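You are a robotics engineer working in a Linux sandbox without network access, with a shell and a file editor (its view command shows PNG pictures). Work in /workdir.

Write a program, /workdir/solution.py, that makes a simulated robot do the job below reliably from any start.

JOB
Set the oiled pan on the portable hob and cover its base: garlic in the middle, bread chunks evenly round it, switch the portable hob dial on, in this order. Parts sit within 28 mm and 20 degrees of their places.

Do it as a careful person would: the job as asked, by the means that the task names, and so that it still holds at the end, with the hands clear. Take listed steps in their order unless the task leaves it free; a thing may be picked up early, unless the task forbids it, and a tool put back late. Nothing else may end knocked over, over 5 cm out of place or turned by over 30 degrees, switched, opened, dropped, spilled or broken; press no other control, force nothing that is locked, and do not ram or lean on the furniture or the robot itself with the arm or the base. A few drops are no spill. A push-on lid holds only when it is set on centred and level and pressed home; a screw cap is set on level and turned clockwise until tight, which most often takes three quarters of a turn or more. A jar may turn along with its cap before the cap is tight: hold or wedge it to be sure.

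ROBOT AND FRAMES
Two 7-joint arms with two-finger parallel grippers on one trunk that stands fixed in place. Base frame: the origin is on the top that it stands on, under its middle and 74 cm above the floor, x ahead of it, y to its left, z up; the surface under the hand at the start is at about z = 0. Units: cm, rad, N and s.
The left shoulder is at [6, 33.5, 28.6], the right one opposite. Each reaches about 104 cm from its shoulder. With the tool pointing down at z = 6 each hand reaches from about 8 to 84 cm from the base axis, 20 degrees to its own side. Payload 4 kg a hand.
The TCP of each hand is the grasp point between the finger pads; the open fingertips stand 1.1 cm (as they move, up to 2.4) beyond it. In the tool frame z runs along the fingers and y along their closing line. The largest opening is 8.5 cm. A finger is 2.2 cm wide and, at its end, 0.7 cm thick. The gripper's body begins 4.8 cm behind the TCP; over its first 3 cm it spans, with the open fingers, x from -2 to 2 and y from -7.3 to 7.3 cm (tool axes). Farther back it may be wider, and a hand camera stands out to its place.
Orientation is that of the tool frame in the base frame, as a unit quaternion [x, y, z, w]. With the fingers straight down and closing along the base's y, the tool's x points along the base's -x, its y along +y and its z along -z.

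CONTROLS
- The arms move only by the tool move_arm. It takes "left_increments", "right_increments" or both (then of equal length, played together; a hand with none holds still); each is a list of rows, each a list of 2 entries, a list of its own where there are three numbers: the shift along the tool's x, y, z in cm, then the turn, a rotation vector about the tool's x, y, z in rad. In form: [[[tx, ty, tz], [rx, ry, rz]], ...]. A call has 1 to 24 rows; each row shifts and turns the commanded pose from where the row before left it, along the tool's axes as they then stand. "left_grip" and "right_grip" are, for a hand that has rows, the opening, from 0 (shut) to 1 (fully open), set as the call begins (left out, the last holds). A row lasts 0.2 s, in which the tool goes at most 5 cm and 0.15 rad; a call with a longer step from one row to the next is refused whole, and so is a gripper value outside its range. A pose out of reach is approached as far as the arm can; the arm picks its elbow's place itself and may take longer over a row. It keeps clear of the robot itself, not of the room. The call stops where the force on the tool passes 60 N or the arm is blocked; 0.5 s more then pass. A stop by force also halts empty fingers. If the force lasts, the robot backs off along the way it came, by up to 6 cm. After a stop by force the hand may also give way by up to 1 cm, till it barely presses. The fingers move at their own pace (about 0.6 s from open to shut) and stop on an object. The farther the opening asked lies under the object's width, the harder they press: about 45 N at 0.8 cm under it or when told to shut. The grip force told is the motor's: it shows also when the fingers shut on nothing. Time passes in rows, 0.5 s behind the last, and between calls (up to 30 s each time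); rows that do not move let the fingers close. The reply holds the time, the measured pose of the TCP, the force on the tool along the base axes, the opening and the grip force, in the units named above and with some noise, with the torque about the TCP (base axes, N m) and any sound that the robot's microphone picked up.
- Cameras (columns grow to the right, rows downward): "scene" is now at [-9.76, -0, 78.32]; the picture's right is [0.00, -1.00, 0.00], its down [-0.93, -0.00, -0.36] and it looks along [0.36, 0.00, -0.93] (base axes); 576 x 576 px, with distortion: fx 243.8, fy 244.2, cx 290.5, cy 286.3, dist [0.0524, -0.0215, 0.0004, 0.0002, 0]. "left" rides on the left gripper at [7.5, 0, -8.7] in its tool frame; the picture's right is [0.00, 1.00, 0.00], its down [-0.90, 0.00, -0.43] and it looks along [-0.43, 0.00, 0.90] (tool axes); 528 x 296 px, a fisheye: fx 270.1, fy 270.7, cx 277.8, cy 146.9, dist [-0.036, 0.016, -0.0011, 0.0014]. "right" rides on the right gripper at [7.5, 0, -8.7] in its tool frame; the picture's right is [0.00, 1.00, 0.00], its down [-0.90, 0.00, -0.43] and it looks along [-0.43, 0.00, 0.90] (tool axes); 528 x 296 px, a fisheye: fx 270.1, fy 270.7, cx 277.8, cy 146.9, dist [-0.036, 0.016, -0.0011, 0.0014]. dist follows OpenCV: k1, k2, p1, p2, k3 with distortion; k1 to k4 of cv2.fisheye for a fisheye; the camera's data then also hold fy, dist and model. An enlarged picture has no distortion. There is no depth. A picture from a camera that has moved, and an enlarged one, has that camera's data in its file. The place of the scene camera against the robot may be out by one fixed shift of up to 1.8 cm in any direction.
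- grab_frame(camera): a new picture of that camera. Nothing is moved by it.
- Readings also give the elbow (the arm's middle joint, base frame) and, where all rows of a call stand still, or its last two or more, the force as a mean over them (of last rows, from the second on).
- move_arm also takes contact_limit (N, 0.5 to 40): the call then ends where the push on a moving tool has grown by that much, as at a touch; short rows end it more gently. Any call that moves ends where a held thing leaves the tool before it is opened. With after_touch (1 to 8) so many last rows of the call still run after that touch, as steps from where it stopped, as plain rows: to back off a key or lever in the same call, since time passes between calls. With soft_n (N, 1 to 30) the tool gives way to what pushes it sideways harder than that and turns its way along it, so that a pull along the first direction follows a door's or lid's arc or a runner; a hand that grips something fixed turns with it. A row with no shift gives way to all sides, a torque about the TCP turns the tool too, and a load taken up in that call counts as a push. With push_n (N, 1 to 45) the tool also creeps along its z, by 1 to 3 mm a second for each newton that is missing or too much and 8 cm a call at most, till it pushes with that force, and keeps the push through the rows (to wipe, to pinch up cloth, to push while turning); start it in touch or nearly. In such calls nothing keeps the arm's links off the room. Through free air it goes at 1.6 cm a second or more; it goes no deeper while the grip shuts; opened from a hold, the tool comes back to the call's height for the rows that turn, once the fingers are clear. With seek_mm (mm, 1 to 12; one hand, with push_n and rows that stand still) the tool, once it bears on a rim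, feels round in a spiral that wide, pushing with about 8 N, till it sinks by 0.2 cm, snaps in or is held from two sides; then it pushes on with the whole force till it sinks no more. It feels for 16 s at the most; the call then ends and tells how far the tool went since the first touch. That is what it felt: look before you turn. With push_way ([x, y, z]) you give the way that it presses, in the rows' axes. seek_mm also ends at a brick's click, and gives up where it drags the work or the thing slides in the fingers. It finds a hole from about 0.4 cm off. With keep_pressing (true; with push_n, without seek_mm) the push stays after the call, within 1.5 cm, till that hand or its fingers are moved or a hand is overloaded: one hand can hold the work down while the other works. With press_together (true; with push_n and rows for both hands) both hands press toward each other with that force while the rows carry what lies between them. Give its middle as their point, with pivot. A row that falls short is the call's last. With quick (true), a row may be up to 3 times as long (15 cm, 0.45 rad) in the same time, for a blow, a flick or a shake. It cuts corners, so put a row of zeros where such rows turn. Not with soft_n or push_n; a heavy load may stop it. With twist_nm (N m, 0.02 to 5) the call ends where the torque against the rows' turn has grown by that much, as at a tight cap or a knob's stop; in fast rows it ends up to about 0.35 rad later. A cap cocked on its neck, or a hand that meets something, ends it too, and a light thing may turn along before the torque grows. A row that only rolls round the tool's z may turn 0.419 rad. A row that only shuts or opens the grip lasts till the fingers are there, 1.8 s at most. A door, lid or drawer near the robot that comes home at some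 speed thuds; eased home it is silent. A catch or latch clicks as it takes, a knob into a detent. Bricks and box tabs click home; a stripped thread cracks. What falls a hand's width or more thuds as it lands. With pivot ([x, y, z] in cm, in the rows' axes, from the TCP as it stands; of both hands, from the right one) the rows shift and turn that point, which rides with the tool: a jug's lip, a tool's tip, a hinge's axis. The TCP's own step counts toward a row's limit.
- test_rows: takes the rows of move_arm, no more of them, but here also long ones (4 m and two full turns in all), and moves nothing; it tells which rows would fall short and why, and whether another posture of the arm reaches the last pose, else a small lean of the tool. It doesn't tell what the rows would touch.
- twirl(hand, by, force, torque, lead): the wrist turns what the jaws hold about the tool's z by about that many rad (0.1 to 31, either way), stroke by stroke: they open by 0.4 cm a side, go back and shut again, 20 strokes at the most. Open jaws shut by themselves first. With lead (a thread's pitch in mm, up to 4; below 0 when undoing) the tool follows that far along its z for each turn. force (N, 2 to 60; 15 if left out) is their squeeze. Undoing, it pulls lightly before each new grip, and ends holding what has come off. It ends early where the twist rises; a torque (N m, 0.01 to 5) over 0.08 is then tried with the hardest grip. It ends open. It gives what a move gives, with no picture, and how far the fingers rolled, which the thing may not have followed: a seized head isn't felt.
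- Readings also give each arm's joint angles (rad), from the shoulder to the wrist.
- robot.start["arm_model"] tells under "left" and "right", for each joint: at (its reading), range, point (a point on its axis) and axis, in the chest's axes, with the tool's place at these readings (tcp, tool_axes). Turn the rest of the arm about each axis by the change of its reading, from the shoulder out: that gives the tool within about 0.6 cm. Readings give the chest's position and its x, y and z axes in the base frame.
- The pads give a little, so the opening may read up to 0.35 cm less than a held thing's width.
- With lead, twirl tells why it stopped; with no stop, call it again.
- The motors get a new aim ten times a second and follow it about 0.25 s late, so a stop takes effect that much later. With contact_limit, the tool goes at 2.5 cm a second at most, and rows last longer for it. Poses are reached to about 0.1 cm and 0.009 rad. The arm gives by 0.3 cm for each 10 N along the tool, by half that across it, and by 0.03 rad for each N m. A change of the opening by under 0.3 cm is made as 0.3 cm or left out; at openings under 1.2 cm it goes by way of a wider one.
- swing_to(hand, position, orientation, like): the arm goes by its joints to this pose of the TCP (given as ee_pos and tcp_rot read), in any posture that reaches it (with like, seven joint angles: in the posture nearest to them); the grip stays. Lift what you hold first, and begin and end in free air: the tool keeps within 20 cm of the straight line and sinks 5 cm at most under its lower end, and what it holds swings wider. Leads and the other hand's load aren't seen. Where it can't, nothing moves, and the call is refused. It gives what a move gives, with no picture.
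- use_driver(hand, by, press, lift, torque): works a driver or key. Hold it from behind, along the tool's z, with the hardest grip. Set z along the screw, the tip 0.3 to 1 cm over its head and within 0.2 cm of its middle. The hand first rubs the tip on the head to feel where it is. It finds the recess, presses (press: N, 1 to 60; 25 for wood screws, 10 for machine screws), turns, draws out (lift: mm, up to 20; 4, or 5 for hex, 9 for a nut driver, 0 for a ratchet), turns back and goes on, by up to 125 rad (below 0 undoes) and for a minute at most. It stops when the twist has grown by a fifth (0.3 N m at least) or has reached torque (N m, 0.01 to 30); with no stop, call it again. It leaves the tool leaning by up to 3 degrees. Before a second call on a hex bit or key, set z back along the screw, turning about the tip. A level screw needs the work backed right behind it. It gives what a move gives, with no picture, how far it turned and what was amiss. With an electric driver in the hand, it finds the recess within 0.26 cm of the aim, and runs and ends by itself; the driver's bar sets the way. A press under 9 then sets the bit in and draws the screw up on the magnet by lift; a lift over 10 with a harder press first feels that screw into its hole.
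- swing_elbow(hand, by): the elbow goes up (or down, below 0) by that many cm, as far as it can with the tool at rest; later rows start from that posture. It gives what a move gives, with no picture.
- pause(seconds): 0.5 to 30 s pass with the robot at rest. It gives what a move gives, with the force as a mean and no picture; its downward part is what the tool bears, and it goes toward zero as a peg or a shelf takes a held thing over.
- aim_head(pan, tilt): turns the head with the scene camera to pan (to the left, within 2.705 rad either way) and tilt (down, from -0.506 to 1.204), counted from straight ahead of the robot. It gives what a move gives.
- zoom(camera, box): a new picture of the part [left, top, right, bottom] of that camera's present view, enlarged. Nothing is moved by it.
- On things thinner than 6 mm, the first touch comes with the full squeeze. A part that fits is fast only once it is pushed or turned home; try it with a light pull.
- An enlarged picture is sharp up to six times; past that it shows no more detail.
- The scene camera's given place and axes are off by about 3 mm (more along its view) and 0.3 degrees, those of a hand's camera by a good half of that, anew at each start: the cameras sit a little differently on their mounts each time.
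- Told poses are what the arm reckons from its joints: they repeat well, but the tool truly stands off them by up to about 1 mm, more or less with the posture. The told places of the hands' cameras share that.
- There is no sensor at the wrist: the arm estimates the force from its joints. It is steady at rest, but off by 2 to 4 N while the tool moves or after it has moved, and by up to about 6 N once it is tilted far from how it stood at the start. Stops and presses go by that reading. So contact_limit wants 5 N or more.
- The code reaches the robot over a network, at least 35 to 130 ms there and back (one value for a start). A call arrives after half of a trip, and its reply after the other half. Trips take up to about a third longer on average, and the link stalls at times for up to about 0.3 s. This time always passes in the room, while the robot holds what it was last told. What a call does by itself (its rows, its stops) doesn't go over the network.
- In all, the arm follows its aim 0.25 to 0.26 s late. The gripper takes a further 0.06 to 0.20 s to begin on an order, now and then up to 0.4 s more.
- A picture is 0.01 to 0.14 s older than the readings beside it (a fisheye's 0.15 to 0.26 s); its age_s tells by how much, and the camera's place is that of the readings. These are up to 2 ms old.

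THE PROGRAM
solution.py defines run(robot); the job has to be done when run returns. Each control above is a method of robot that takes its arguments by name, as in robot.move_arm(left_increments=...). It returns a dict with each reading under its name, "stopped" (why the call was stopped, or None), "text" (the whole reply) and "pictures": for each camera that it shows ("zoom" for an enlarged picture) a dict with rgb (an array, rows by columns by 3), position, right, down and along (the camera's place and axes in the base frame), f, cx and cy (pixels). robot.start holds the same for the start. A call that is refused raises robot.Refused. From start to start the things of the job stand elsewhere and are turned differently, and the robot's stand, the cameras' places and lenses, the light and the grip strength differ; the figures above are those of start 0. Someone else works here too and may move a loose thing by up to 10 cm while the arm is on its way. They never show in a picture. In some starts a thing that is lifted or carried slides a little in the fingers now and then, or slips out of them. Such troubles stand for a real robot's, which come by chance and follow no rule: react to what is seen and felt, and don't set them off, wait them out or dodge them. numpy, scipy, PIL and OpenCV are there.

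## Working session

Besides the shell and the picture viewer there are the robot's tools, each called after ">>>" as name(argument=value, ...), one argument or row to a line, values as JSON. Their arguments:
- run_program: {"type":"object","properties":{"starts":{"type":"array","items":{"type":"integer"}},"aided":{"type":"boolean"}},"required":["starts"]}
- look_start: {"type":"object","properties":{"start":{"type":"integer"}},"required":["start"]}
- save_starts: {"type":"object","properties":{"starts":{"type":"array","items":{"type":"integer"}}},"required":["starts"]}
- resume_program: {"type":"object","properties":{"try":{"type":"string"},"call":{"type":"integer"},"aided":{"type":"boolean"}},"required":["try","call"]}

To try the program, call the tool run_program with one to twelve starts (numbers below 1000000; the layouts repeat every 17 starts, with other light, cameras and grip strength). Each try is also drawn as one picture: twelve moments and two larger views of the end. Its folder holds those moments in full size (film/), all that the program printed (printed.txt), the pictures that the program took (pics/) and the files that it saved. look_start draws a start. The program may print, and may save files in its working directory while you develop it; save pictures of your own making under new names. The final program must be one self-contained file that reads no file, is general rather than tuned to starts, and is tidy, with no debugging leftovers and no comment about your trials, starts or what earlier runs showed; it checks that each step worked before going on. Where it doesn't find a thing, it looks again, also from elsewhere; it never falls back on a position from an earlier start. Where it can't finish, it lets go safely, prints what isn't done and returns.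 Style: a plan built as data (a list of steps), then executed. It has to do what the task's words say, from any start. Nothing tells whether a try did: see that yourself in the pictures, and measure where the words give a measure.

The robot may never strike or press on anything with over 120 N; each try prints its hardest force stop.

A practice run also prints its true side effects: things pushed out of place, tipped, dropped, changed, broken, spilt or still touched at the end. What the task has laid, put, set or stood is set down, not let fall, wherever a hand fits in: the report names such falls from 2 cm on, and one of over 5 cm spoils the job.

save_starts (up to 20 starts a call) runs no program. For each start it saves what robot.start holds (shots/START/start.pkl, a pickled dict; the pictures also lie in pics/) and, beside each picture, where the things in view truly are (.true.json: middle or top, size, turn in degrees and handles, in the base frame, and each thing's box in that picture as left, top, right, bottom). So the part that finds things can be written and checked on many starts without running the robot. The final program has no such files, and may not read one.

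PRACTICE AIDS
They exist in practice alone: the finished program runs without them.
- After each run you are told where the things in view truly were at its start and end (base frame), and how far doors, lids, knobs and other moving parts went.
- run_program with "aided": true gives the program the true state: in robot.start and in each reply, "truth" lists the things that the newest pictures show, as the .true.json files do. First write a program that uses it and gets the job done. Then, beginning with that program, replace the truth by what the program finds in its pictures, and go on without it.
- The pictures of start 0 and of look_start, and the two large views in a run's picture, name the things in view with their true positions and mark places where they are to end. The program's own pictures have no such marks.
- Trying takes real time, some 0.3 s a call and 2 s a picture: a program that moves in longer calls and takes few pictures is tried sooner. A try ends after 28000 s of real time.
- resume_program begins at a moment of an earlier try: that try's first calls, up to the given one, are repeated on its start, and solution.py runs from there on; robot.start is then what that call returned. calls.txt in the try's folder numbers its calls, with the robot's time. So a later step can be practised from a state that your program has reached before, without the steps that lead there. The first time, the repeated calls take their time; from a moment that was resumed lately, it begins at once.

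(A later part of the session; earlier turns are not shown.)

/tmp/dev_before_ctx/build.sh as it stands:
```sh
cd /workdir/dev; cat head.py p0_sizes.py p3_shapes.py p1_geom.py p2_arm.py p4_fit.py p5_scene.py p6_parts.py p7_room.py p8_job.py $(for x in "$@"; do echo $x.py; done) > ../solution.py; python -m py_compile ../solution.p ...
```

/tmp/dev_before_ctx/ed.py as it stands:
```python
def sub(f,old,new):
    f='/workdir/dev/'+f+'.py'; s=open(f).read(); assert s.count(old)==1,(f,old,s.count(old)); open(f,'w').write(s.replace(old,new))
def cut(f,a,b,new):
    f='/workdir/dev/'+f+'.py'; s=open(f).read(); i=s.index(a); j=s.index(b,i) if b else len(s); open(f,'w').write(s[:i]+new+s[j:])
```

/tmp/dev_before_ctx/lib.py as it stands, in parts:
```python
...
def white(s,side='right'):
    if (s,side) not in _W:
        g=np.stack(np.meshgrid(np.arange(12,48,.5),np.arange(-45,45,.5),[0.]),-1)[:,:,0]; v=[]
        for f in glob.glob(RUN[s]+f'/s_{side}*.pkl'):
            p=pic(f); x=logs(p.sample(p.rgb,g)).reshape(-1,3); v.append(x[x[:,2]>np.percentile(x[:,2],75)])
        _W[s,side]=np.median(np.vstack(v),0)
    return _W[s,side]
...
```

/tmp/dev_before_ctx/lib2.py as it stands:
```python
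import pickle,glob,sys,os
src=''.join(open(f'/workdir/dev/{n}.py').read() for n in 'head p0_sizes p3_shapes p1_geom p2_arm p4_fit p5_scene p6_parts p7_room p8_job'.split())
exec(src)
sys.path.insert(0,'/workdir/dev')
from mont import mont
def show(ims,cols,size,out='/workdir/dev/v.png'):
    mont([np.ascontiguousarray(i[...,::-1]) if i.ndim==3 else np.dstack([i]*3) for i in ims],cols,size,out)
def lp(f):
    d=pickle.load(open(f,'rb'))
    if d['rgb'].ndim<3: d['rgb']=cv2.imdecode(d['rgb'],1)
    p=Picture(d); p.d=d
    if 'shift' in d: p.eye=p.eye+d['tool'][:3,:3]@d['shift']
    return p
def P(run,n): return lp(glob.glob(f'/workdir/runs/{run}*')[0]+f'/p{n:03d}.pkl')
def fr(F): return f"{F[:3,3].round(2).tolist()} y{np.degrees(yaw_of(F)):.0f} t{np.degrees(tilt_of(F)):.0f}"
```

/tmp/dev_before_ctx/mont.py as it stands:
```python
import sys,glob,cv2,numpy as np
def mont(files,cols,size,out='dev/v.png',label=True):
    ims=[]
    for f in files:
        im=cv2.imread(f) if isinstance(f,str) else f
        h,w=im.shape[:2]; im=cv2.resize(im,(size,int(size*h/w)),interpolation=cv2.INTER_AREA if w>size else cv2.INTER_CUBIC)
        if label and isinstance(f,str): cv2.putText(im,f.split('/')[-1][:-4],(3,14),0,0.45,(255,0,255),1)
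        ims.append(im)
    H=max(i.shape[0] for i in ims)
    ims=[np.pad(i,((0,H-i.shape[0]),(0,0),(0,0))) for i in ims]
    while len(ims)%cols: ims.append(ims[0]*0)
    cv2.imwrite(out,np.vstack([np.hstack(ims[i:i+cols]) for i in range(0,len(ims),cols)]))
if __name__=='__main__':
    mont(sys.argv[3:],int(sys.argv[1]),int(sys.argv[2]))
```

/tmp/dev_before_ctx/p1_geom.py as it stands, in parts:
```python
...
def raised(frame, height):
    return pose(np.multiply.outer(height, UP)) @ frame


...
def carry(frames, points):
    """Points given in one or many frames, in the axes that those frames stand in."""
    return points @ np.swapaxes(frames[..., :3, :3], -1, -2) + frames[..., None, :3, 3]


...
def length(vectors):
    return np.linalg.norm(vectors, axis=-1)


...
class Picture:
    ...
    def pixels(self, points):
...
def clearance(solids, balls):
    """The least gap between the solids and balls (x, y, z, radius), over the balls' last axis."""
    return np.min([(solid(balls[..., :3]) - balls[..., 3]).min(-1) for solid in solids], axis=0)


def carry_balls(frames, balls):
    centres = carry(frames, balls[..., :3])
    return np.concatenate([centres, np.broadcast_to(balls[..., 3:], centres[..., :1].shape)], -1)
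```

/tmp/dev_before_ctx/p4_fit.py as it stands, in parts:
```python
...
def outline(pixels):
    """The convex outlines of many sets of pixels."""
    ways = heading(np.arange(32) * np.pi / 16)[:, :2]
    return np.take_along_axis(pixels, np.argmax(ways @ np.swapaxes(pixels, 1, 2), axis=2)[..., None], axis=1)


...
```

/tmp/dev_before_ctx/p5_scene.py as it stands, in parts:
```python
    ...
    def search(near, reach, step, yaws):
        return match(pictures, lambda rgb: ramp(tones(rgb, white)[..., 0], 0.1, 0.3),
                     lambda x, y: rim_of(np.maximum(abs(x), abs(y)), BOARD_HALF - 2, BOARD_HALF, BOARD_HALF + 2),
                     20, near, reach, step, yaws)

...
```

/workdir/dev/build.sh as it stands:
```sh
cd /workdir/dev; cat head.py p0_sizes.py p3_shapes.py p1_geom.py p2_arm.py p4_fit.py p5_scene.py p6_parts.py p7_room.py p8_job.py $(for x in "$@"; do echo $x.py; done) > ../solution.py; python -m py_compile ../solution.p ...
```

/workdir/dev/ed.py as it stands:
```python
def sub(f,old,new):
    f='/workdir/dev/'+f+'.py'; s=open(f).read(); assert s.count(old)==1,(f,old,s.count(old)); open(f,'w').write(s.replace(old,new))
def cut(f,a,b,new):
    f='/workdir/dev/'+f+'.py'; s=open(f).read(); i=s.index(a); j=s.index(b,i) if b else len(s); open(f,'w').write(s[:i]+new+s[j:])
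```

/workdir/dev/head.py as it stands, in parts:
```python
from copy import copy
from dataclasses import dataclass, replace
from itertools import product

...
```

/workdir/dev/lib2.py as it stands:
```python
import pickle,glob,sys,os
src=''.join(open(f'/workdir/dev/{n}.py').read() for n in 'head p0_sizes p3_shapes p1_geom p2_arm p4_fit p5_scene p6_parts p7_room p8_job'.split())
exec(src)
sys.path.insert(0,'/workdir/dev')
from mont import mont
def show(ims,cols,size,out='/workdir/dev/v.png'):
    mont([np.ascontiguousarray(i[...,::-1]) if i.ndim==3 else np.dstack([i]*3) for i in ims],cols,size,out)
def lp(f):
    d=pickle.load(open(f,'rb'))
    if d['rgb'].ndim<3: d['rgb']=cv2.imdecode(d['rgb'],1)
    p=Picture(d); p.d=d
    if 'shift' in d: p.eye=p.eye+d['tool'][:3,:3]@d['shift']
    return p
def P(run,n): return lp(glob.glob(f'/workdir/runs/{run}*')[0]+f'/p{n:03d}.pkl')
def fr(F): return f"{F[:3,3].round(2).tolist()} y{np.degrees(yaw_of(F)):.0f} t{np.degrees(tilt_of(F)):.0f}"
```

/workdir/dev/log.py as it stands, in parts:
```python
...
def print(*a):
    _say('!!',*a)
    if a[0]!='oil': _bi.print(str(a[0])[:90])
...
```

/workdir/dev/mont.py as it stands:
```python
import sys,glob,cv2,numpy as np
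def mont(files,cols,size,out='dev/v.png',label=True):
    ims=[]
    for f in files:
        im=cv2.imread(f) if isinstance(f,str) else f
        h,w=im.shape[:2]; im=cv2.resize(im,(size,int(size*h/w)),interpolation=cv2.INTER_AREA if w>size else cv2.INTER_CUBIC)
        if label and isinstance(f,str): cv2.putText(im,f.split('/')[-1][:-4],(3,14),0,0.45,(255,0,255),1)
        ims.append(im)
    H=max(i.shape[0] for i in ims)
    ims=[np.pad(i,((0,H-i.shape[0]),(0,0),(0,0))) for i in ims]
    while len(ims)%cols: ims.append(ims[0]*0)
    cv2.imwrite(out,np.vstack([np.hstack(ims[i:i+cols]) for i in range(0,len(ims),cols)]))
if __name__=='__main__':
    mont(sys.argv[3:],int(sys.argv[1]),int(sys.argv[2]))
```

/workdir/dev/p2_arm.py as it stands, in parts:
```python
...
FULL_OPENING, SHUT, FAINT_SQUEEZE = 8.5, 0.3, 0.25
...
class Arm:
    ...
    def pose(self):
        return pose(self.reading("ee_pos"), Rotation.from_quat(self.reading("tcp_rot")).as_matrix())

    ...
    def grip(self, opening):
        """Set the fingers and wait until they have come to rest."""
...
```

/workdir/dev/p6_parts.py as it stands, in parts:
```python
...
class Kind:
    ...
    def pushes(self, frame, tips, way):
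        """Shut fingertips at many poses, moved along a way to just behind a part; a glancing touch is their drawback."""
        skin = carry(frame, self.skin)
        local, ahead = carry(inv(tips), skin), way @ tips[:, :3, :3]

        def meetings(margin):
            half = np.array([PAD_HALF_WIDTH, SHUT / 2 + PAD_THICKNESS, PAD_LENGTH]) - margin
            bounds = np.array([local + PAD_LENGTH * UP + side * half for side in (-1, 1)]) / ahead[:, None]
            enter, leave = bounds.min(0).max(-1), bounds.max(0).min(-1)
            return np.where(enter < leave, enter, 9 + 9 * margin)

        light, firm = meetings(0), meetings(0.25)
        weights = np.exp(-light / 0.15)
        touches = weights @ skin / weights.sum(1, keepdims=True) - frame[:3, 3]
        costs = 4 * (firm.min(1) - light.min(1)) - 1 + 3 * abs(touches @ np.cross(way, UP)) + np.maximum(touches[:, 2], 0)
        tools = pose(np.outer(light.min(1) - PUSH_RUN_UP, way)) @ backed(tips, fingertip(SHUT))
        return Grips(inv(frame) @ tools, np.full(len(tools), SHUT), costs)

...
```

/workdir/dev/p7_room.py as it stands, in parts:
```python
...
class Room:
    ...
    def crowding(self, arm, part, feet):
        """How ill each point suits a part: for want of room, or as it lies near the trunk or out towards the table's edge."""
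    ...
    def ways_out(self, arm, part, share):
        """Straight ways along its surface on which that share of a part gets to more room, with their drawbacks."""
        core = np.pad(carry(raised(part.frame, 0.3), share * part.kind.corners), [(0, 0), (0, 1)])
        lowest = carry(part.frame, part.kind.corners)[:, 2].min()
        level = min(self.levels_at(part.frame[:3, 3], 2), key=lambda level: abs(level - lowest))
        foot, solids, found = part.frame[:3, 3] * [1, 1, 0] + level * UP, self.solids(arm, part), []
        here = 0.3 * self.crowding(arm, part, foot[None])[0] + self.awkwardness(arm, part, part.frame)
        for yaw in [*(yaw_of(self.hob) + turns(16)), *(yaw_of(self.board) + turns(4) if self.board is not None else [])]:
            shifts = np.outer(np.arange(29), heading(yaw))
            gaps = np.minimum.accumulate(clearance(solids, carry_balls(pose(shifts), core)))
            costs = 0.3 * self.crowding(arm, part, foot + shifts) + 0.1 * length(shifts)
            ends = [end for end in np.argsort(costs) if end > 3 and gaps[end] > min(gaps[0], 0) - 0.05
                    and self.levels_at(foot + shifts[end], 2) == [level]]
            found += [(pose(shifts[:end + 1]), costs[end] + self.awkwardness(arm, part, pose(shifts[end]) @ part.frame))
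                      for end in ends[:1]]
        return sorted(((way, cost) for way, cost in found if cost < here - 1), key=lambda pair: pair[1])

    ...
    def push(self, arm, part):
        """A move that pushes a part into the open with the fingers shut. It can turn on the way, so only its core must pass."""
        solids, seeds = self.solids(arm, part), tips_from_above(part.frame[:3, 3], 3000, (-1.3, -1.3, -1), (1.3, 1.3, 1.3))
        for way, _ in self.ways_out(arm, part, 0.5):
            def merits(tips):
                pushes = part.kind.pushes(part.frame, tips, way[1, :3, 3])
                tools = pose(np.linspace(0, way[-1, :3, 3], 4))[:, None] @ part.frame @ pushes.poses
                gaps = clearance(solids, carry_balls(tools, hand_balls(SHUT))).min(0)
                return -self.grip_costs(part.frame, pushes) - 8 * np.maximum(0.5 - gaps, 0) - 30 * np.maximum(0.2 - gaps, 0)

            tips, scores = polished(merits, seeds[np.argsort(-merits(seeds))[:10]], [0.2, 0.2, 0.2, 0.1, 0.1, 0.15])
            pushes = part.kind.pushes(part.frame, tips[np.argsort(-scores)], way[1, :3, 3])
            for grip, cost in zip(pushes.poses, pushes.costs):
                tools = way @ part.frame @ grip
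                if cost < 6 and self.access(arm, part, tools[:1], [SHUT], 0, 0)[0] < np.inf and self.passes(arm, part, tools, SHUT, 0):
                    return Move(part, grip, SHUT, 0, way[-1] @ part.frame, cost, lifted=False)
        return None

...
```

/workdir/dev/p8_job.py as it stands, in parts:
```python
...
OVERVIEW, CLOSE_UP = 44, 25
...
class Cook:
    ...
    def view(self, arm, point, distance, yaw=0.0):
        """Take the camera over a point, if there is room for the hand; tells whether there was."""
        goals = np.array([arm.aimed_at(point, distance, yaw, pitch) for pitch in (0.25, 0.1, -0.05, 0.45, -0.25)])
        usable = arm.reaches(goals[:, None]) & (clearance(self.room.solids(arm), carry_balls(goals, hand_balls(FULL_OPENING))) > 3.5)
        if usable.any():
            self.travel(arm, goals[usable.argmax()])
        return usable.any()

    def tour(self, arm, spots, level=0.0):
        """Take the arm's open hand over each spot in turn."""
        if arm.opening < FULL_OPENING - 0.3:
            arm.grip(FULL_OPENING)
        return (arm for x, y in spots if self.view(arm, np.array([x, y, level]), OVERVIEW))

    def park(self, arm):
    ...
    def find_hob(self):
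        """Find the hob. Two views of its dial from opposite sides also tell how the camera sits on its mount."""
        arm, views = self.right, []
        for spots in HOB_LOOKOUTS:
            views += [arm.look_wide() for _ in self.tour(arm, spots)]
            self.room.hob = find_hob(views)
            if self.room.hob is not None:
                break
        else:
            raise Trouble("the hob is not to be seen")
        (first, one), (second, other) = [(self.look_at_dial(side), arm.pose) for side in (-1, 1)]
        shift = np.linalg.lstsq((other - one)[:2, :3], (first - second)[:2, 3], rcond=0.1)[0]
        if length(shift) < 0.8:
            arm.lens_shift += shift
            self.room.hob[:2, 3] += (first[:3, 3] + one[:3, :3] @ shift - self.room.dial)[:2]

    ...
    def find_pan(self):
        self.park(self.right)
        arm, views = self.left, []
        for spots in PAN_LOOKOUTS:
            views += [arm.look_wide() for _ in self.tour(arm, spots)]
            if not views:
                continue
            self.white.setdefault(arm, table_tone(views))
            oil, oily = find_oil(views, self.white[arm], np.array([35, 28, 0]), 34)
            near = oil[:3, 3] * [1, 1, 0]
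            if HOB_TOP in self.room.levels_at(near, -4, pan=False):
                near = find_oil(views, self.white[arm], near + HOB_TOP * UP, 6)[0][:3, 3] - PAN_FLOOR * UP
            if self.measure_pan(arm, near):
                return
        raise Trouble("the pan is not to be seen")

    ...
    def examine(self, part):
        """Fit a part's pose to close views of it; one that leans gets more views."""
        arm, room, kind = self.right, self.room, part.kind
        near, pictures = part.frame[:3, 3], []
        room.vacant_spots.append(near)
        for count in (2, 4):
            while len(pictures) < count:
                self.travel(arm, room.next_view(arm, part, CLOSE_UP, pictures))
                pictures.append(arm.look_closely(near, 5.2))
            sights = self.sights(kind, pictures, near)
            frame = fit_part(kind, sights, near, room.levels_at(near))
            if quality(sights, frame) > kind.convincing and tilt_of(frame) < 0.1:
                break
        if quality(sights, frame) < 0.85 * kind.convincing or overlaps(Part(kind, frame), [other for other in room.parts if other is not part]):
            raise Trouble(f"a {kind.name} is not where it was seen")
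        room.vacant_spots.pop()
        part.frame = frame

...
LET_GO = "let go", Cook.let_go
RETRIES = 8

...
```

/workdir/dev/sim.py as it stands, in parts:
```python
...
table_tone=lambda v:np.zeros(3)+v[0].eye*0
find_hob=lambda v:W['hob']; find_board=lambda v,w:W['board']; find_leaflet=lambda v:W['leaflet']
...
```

```bash
cd /workdir && grep -v "measure_pan\|survey\|!!     " runs/037_start24/log.txt | cut -c1-190 | head -70
```

```text
[405] examine [39.66, -5.89, 1.09] y-173 t87 q0.92 p22 TRUE [39.6, -5.9, 1.0] y-171.0 t91 
[445] examine [19.68, -6.76, 1.45] y-171 t0 q0.92 p24 TRUE [19.6, -6.8, 1.5] y-172.0 t0 
[455] glance True [19.83, -6.75, 1.45] y-173 t0 q1.06 p25 TRUE [19.6, -6.8, 1.5] y-172.0 t0 
[473] pick cost 4.2 w3.99 gap 0.7 slant 15 4.01>4.04/0.0 3.46>3.48/1.4 goal [36.5, -18.0, 3.1] y-117 t0 call 77 
[476] holds False F0.0 [36.5, -18.0, 8.19] y-117 t0 TRUE [43.5, -18.9, 3.1] y94.0 t0 
[476] !! lay a garlic clove in place 0: the bread chunk has slipped
[476] holds False F0.0 [36.5, -18.0, 8.19] y-117 t0 TRUE [43.5, -18.9, 3.1] y94.0 t0 
[567] examine [39.65, -5.85, 1.1] y-173 t83 q0.91 p45 TRUE [39.6, -5.9, 1.0] y-171.0 t91 
[604] examine [19.66, -6.82, 1.54] y-165 t0 q0.93 p47 TRUE [19.6, -6.8, 1.5] y-165.0 t0 
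[618] glance True [19.62, -6.86, 1.54] y-168 t0 q0.93 p48 TRUE [19.6, -6.8, 1.5] y-165.0 t0 
[631] pick cost 4.0 w3.67 gap 0.7 slant 15 3.99>4.04/0.0 3.44>3.48/0.7 goal [36.5, -18.0, 3.1] y-117 t0 call 139 
[644] holds False F0.1 [36.56, -17.93, 8.12] y-117 t0 TRUE [31.6, -14.6, 2.9] y-157.0 t151 
[644] !! lay a garlic clove in place 0: the bread chunk has slipped
[644] holds False F0.1 [36.56, -17.93, 8.12] y-117 t0 TRUE [31.6, -14.6, 2.9] y-157.0 t151 
[730] examine [39.65, -5.92, 1.14] y-173 t86 q0.88 p68 TRUE [39.6, -5.9, 1.0] y-171.0 t91 
[730] !! lay a garlic clove in place 0: the fingers cannot get at a garlic clove
[850] examine [39.66, -5.86, 1.07] y-173 t86 q0.91 p86 TRUE [39.6, -5.9, 1.0] y-171.0 t91 (4s)
[885] glance True [39.71, -6.02, 1.07] y-175 t86 q0.92 p87 TRUE [39.6, -5.9, 1.0] y-171.0 t91 
[889] pick cost 2.3 w0.30 gap 0 slant 8 9.02>8.52/0.0 0.30>0.29/0.0 DRAG goal [17.71, -7.34, 1.07] y-173 t86 call 229 
[892] STOP row 14 (right hand): the force on the tool changed by as much as was a
[915] examine [36.64, -6.28, 0.99] y-177 t129 q0.74 p91 TRUE [36.6, -6.1, 1.0] y-174.0 t94 (4s)
[949] glance True [36.69, -6.25, 0.99] y-176 t129 q1.13 p92 TRUE [36.6, -6.1, 1.0] y-174.0 t94 
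[952] pick cost 1.6 w0.30 gap 0 slant 10 0.60>0.53/0.1 0.30>0.36/0.0 DRAG goal [17.68, -7.56, 0.99] y-177 t129 call 247 
[981] examine FAILED [17.54, -7.48, 0.85] y-177 t129 q0.10 p96 TRUE [25.9, -5.9, 1.0] y-168.0 t105
[981] !! lay a garlic clove in place 0: a garlic clove is not where it was seen
[1068] examine [25.98, -5.93, 1.04] y-169 t102 q0.94 p114 TRUE [25.9, -5.9, 1.0] y-168.0 t105 (4s)
[1105] glance True [26.04, -5.98, 1.04] y-170 t102 q1.21 p115 TRUE [25.9, -5.9, 1.0] y-168.0 t105 
[1109] pick cost 3.8 w0.30 gap 0 slant 6 8.50>8.52/0.0 0.30>0.4/0.0 DRAG goal [18.58, -8.99, 1.04] y-169 t102 call 304 
[1134] examine FAILED [18.68, -8.94, 1.04] y-169 t102 q0.16 p119 TRUE [25.1, -5.9, 1.0] y-169.0 t108
[1134] !! lay a garlic clove in place 0: a garlic clove is not where it was seen
[1222] examine [25.15, -5.95, 1.04] y-169 t105 q0.92 p137 TRUE [25.1, -5.9, 1.0] y-169.0 t108 (4s)
[1256] glance True [25.39, -6.31, 1.04] y-165 t105 q1.02 p138 TRUE [25.1, -5.9, 1.0] y-169.0 t108 
[1260] pick cost 1.5 w0.30 gap 0 slant 5 8.50>8.52/0.1 0.30>0.24/0.0 DRAG goal [17.15, -5.95, 1.04] y-169 t105 call 360 
[1287] examine FAILED [17.27, -5.92, 0.94] y-169 t105 q0.17 p142 TRUE [23.2, -6.5, 0.8] y-148.0 t151
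[1287] !! lay a garlic clove in place 0: a garlic clove is not where it was seen
[1373] examine [23.29, -6.43, 0.85] y-149 t151 q0.94 p160 TRUE [23.2, -6.5, 0.8] y-148.0 t151 (4s)
[1407] glance True [23.38, -6.49, 0.85] y-149 t151 q1.08 p161 TRUE [23.2, -6.5, 0.8] y-148.0 t151 
[1410] pick cost 2.2 w0.30 gap 0 slant 12 8.50>8.52/0.1 0.30>0.4/0.1 DRAG goal [17.29, -6.43, 0.85] y-149 t151 call 420 
[1415] STOP row 18 (right hand): the force on the tool changed by as much as was a
[1438] examine [18.56, -6.82, 0.89] y-122 t151 q1.04 p165 TRUE [18.5, -6.8, 0.8] y-122.0 t151 (4s)
[1456] glance True [18.6, -6.82, 0.89] y-122 t151 q0.80 p166 TRUE [18.5, -6.8, 0.8] y-122.0 t151 
[1475] pick cost 14.9 w2.00 gap 0.7 slant 19 1.95>1.99/0.1 1.40>1.44/1.3 goal [35.0, -21.0, 2.75] y-73 t96 call 453 
[1482] holds False F0.0 [35.0, -20.97, 7.79] y-73 t96 TRUE [18.2, -6.8, 0.8] y-124.0 t151 
[1482] !! lay a garlic clove in place 0: the garlic clove has slipped
[1482] holds False F0.0 [35.0, -20.97, 7.79] y-73 t96 TRUE [18.2, -6.8, 0.8] y-124.0 t151 
[1563] !! lay a garlic clove in place 0: the right arm ended 18.2 cm and 0.01 rad short (None)
[1705] examine FAILED [22.43, -3.99, 0.16] y-5 t111 q0.40 p224 TRUE [18.2, -6.8, 0.8] y-124.0 t151
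[1705] !! lay a garlic clove in place 0: a garlic clove is not where it was seen
[1854] examine FAILED [25.97, -4.55, 6.04] y-175 t0 q0.40 p256 TRUE [18.2, -6.8, 0.8] y-124.0 t151
[1854] !! lay a garlic clove in place 0: a garlic clove is not where it was seen
[1854] !! Not done: lay a garlic clove in place 0
[1854] END real 1941 cpu 1001 pics 256 calls 649
```

```bash
cd /workdir && sed -n '/^\[1482\]/,$p' runs/037_start24/log.txt | cut -c1-250 | head -12; cat > /tmp/q.py <<'E'
exec(open('/workdir/dev/lib2.py').read())
for n in range(168,200):
    p=P('037_start24',n); print(n,round(p.d['t']),p.d['who'][-2],fr(p.d['tool']),end=' | ') if 'look_wide' in p.d['who'] else 0
def dr(p,K,F,tool=None):
    im=p.rgb.copy(); o=outline(p.pixels(carry(F,K.corners))[None])[0]; cv2.polylines(im,[o.astype(np.int32)],True,(255,0,0),1); return im
show([P('037_start24',n).rgb for n in (25,26,166,167,165,115)],3,400)
E
rm -f dev/v.png; python /tmp/q.py; ls dev/v.png
```

```text
[1482] holds False F0.0 [35.0, -20.97, 7.79] y-73 t96 TRUE [18.2, -6.8, 0.8] y-124.0 t151 
[1482] !! lay a garlic clove in place 0: the garlic clove has slipped
[1482] holds False F0.0 [35.0, -20.97, 7.79] y-73 t96 TRUE [18.2, -6.8, 0.8] y-124.0 t151 
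[1496] measure_pan [39.21, 8.69, 5.2] y118 t0 TRUE [36.0, 14.2, 8.5] y-151.0 t0 
[1563] !! lay a garlic clove in place 0: the right arm ended 18.2 cm and 0.01 rad short (None)
[1574] measure_pan [39.13, 8.77, 5.2] y118 t0 TRUE [36.0, 14.2, 8.5] y-151.0 t0 
[1651] survey (80s) shift [0.26 0.12 0.05] hob [38.89, 8.53, 5.2] y0 t0 board [35.85, -19.35, 1.6] y4 t0 leaflet [53.2, -20.0, 0.0] y0 t27 call 561
[1651] !!     b[43.4, -18.8, 2.9]y94 | b[47.3, -26.5, 3.0]y113 | b[31.6, -14.5, 2.5]y-160 t144 | b[22.1, -34.2, 1.4]y-118 | b[32.0, -37.3, 1.4]y-154 | b[33.5, -29.4, 2.9]y2 | b[18.9, -26.1, 1.4]y-60 | b[42.5, -36.1, 1.4]y-163 | g[22.4, -4.0, 0.2]y-5 
[1705] examine FAILED [22.43, -3.99, 0.16] y-5 t111 q0.40 p224 TRUE [18.2, -6.8, 0.8] y-124.0 t151
[1705] !! lay a garlic clove in place 0: a garlic clove is not where it was seen
[1727] measure_pan [39.13, 8.77, 5.2] y118 t0 TRUE [36.0, 14.2, 8.5] y-151.0 t0 
[1805] survey (85s) shift [0.26 0.12 0.05] hob [38.89, 8.53, 5.2] y0 t0 board [35.85, -19.35, 1.6] y4 t0 leaflet [53.2, -20.0, 0.0] y0 t27 call 637
169 1493 look_wide [43.79, 8.45, 38.89] y-0 t166 | 170 1496 look_wide [23.61, 8.49, 38.71] y-0 t166 | 171 1498 look_wide [28.96, 8.57, 33.62] y0 t166 | 173 1500 look_wide [38.99, 8.67, 33.7] y-0 t166 | 175 1503 look_wide [21.84, -12.18, 33.92] y0 t174 | 177 1510 look_wide [21.77, -38.05, 34.0] y0 t174 | 179 1512 look_wide [36.68, -38.07, 33.6] y-0 t166 | 181 1515 look_wide [36.66, -12.03, 33.63] y0 t166 | 183 1543 look_wide [26.65, -25.08, 33.57] y-0 t166 | 185 1545 look_wide [44.78, -25.12, 33.61] y0 t166 | 187 1550 look_wide [26.73, -54.05, 33.58] y0 t166 | 189 1556 look_wide [8.7, -52.0, 33.71] y-0 t166 | 191 1561 look_wide [18.79, -20.07, 33.61] y0 t177 | 193 1569 look_wide [43.75, 8.32, 38.83] y-0 t166 | 194 1574 look_wide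 [23.6, 8.51, 38.78] y0 t166 | 195 1578 look_wide [28.85, 8.68, 33.59] y0 t166 | 197 1581 look_wide [38.82, 8.64, 33.61] y0 t165 | 199 1585 look_wide [21.74, -11.95, 33.95] y-0 t174 | dev/v.png
```

View /workdir/dev/v.png

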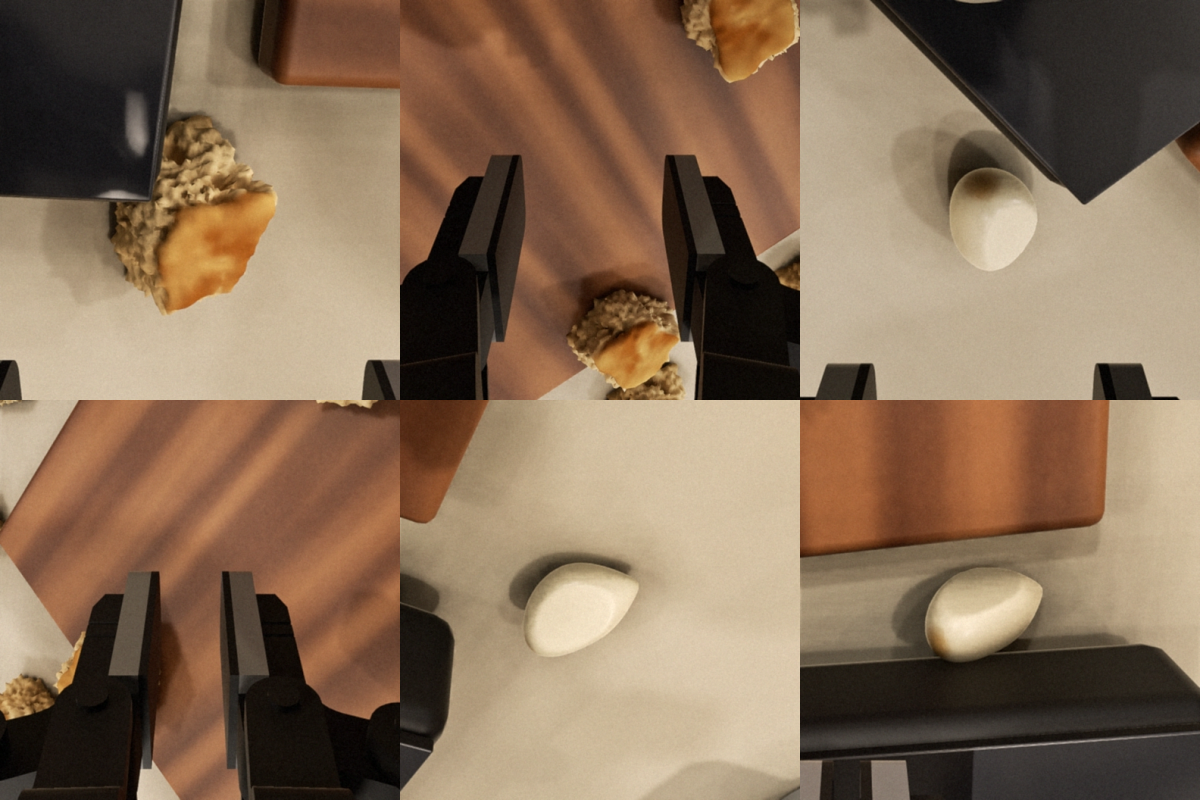

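```bash
cd /workdir && cat > dev/pk.py <<'E'
import re,glob,sys
import numpy as np
R=[]
for f in sorted(glob.glob('runs/*/log.txt')):
    n=int(f.split('/')[1][:3])
    if n<int(sys.argv[1]) or 26<=n<=33: continue
    L=open(f).read().split('\n'); tilt=0; name='?'
    for i,l in enumerate(L):
        if ' glance ' in l or ' examine ' in l:
            m=re.search(r'TRUE .* t(\d+)',l); tilt=int(m[1]) if m else -1
        m=re.search(r'pick cost ([\d.]+) w([\d.]+) gap \S+ slant (\d+) .*?([\d.]+)>([\d.]+)/([\d.]+) goal',l)
        if m:
            h=next((x for x in L[i+1:i+5] if ' holds ' in x),'')
            R.append((f[5:16].rstrip('/l'),l.split(']')[0][1:],float(m[1]),float(m[2]),int(m[3]),round(float(m[2])-float(m[4]),2),float(m[6]),tilt,'True' in h))
u=np.array([r[5] for r in R]); ok=np.array([r[-1] for r in R])
for a,b in ((0,.2),(.2,.3),(.3,.4),(.4,.5),(.5,9)): m=(u>=a)&(u<b); print('under',a,b,m.sum(),'lost',(~ok[m]).sum())
F=np.array([r[6] for r in R])
for a,b in ((0,.8),(.8,1.2),(1.2,2),(2,99)): m=(F>=a)&(F<b); print('force',a,b,m.sum(),'lost',(~ok[m]).sum())
for r in R:
    if not r[-1] or r[5]>=.4 or r[2]>5: print(*r)
E
python dev/pk.py 25
```

```text
under 0 0.2 22 lost 2
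under 0.2 0.3 20 lost 5
under 0.3 0.4 23 lost 1
under 0.4 0.5 9 lost 0
under 0.5 9 7 lost 3
force 0 0.8 19 lost 3
force 0.8 1.2 23 lost 2
force 1.2 2 17 lost 3
force 2 99 22 lost 3
025_start0 189 2.9 2.93 2 0.53 3.8 0 True
025_start0 338 1.6 4.23 0 0.45 1.8 0 True
025_start0 494 6.6 3.67 45 0.3 0.7 0 True
025_start0 705 6.2 3.99 21 0.75 0.9 0 True
025_start0 935 5.1 3.02 31 0.23 1.3 101 False
025_start0 1011 12.4 4.26 23 0.3 1.1 165 True
025_start0 1099 12.4 4.26 27 0.3 0.7 165 True
025_start0 1192 5.1 3.96 32 0.45 1.1 101 True
025_start0 1226 2.9 3.67 0 0.15 1.0 0 False
025_start13 213 4.9 2.5 15 0.46 3.1 0 True
025_start13 572 5.0 3.96 33 0.45 1.1 0 True
025_start13 666 7.3 3.74 30 0.23 2.3 0 True
025_start15 312 1.6 3.67 0 0.15 0.3 0 False
025_start15 809 5.9 3.94 11 0.92 0.6 82 False
025_start15 892 11.9 3.67 44 0.15 2.4 165 True
025_start15 957 3.5 4.18 41 0.61 1.3 82 True
025_start3 463 2.6 4.24 15 0.45 0.7 0 True
025_start3 735 2.3 3.67 0 0.23 0.9 0 False
034_start19 216 2.9 3.96 15 0.6 0.6 0 True
034_start19 564 2.7 3.67 0 0.45 2.2 0 True
034_start20 501 14.8 3.31 5 0.31 6.1 159 False
034_start24 262 1.3 2.26 0 0.23 5.3 0 False
034_start29 389 1.5 4.23 0 0.46 2.4 0 True
034_start29 564 2.3 3.67 0 0.23 2.2 0 False
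034_start29 750 2.5 3.69 8 0.45 1.0 40 True
034_start29 920 14.4 4.34 41 0.3 0.6 165 True
034_start29 984 4.9 4.26 42 0.46 0.6 87 True
037_start24 473 4.2 3.99 15 0.53 1.4 0 False
037_start24 631 4.0 3.67 15 0.23 0.7 0 False
037_start24 1475 14.9 2.0 19 0.6 1.3 151 False
```

```bash
cd /workdir && cat > /tmp/e.py <<'E'
exec(open('/workdir/dev/ed.py').read())
sub('p6_parts','+ np.maximum(touches[:, 2], 0)','+ 3 * np.maximum(touches[:, 2], 0)')
sub('p7_room','if cost < 6 and self.access','if cost < 8 and self.access')
sub('p7_room','''        core = np.pad(carry(raised(part.frame, 0.3), share * part.kind.corners), [(0, 0), (0, 1)])
''','''        whole, core = (np.pad(carry(raised(part.frame, 0.3), size * part.kind.corners), [(0, 0), (0, 1)]) for size in (1, share))
''')
sub('p7_room','''            gaps = np.minimum.accumulate(clearance(solids, carry_balls(pose(shifts), core)))
            costs = 0.3 * self.crowding(arm, part, foot + shifts) + 0.1 * length(shifts)
''','''            rubs, gaps = (np.minimum.accumulate(clearance(solids, carry_balls(pose(shifts), balls))) for balls in (whole, core))
            costs = 0.3 * self.crowding(arm, part, foot + shifts) + 0.1 * length(shifts) - 5 * np.minimum(rubs, 0)
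''')
sub('p8_job','''        room.vacant_spots.pop()
''','''        room.vacant_spots = [spot for spot in room.vacant_spots[:-1] if length(spot - frame[:3, 3]) > 3]
''')
sub('p8_job','RETRIES = 8','RETRIES = 16')
sub('p8_job','''        """Take the arm's open hand over each spot in turn."""
        if arm.opening < FULL_OPENING - 0.3:
            arm.grip(FULL_OPENING)
        return (arm for x, y in spots if self.view(arm, np.array([x, y, level]), OVERVIEW))
''','''        """Take the arm's open hand over each spot in turn, leaving out those that it cannot get to."""
        if arm.opening < FULL_OPENING - 0.3:
            arm.grip(FULL_OPENING)
        for x, y in spots:
            with suppress(Trouble):
                if self.view(arm, np.array([x, y, level]), OVERVIEW):
                    yield arm
''')
sub('head','from copy import copy\nfrom dataclasses import dataclass, replace\n','from contextlib import suppress\nfrom copy import copy\nfrom dataclasses import dataclass\n')
sub('p8_job','''            self.white.setdefault(arm, table_tone(views))
            room.board''','''            if not views:
                continue
            self.white.setdefault(arm, table_tone(views))
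            room.board''')
sub('p8_job','''            self.room.hob = find_hob(views)
''','''            self.room.hob = find_hob(views) if views else None
''')
E
python /tmp/e.py && grep -n "replace(" dev/p*.py; sh dev/build.sh log; export OMP_NUM_THREADS=1; (timeout 560 python dev/sim.py 3 9 0 > /tmp/a.txt 2>&1 ) & timeout 560 python dev/sim.py 8 7 13 > /tmp/b.txt 2>&1; wait; cut -c1-560 /tmp/a.txt /tmp/b.txt
```

```text
1791 ../solution.py
3: cpu 83 t 583 | pan side 105 | PUSH[-5. -2.]([23 -1] t151>151 c5.6 w0.3 s1,2) | ASIDE([18 -3] t162>96 c16.9 w2.3 s29,56) | ASIDE([ 41 -23] t118>56 c9.3 w1.8 s23,39) | ASIDE([ 41 -23] t56>40 c6.7 w2.0 s7,20) | 1.5 | 2.6 | 2.7 | 2.0 | 2.1 | 2.3 | 2.3 | 2.3 | 2.8 | OK
9: cpu 63 t 537 | pan side 30 | pan side -45 | DRAG[-0. -5.]([ 49 -31] t0>0 c3.5 w2.7 s9,9) | 1.5 | 2.1 | 1.6 | 2.8 | 1.6 | 2.3 | 3.1/w3.7/s0,0 | ASIDE([22 -9] t0>0 c5.4 w4.3 s15,15) | 2.3 | ASIDE([ 23 -34] t0>0 c4.6 w4.2 s45,45) | 2.3 | OK
0: cpu 87 t 558 | pan side 45 | ASIDE([ 44 -16] t0>0 c3.8 w2.5 s12,12) | 3.0/w2.3/s15,15 | 2.1 | 1.8 | 1.6 | 1.6 | 2.3 | ASIDE([ 13 -19] t0>0 c6.3 w3.7 s45,45) | 2.3 | ASIDE([ 16 -27] t0>8 c7.6 w4.1 s33,25) | 2.4 | ASIDE([ 27 -12] t45>8 c3.6 w4.4 s10,29) | 2.3 | OK
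8: cpu 65 t 589 | pan side -45 | DRAG[-3.  3.]([ 22 -24] t0>0 c3.5 w2.5 s17,17) | 4.8/w2.3/s30,30 | 1.6 | 2.6 | 2.9 | 1.6 | 2.3 | 2.3 | ASIDE([ 20 -17] t0>0 c6.8 w4.1 s21,21) | 2.3 | ASIDE([51 -8] t163>120 c15.8 w3.7 s2,45) | ASIDE([ 37 -16] t174>72 c12.8 w4.2 s41,61) | ASIDE([ 38 -17] t117>16 c5.9 w4.5 s42,60) | 2.3 | OK
7: cpu 51 t 462 | pan side 90 | DRAG[-11. -11.]([46 -7] t0>0 c4.0 w2.7 s11,11) | 1.5 | 2.8 | 2.0 | 2.8 | 1.6 | 2.3 | 2.6 | 3.9/w3.7/s15,15 | 4.3/w3.7/s15,15 | OK
13: cpu 65 t 497 | pan side -90 | DRAG[ 2. -4.]([14 -6] t0>0 c2.9 w2.8 s8,8) | 3.8/w2.3/s15,15 | 2.1 | 2.1 | 2.1 | 2.1 | 3.1/w3.7/s15,15 | 2.3 | ASIDE([ 13 -23] t0>0 c3.2 w3.7 s30,30) | 2.3 | DRAG[ -5. -11.]([42 -8] t0>0 c1.7 w4.3 s4,4) | 2.3 | OK
```

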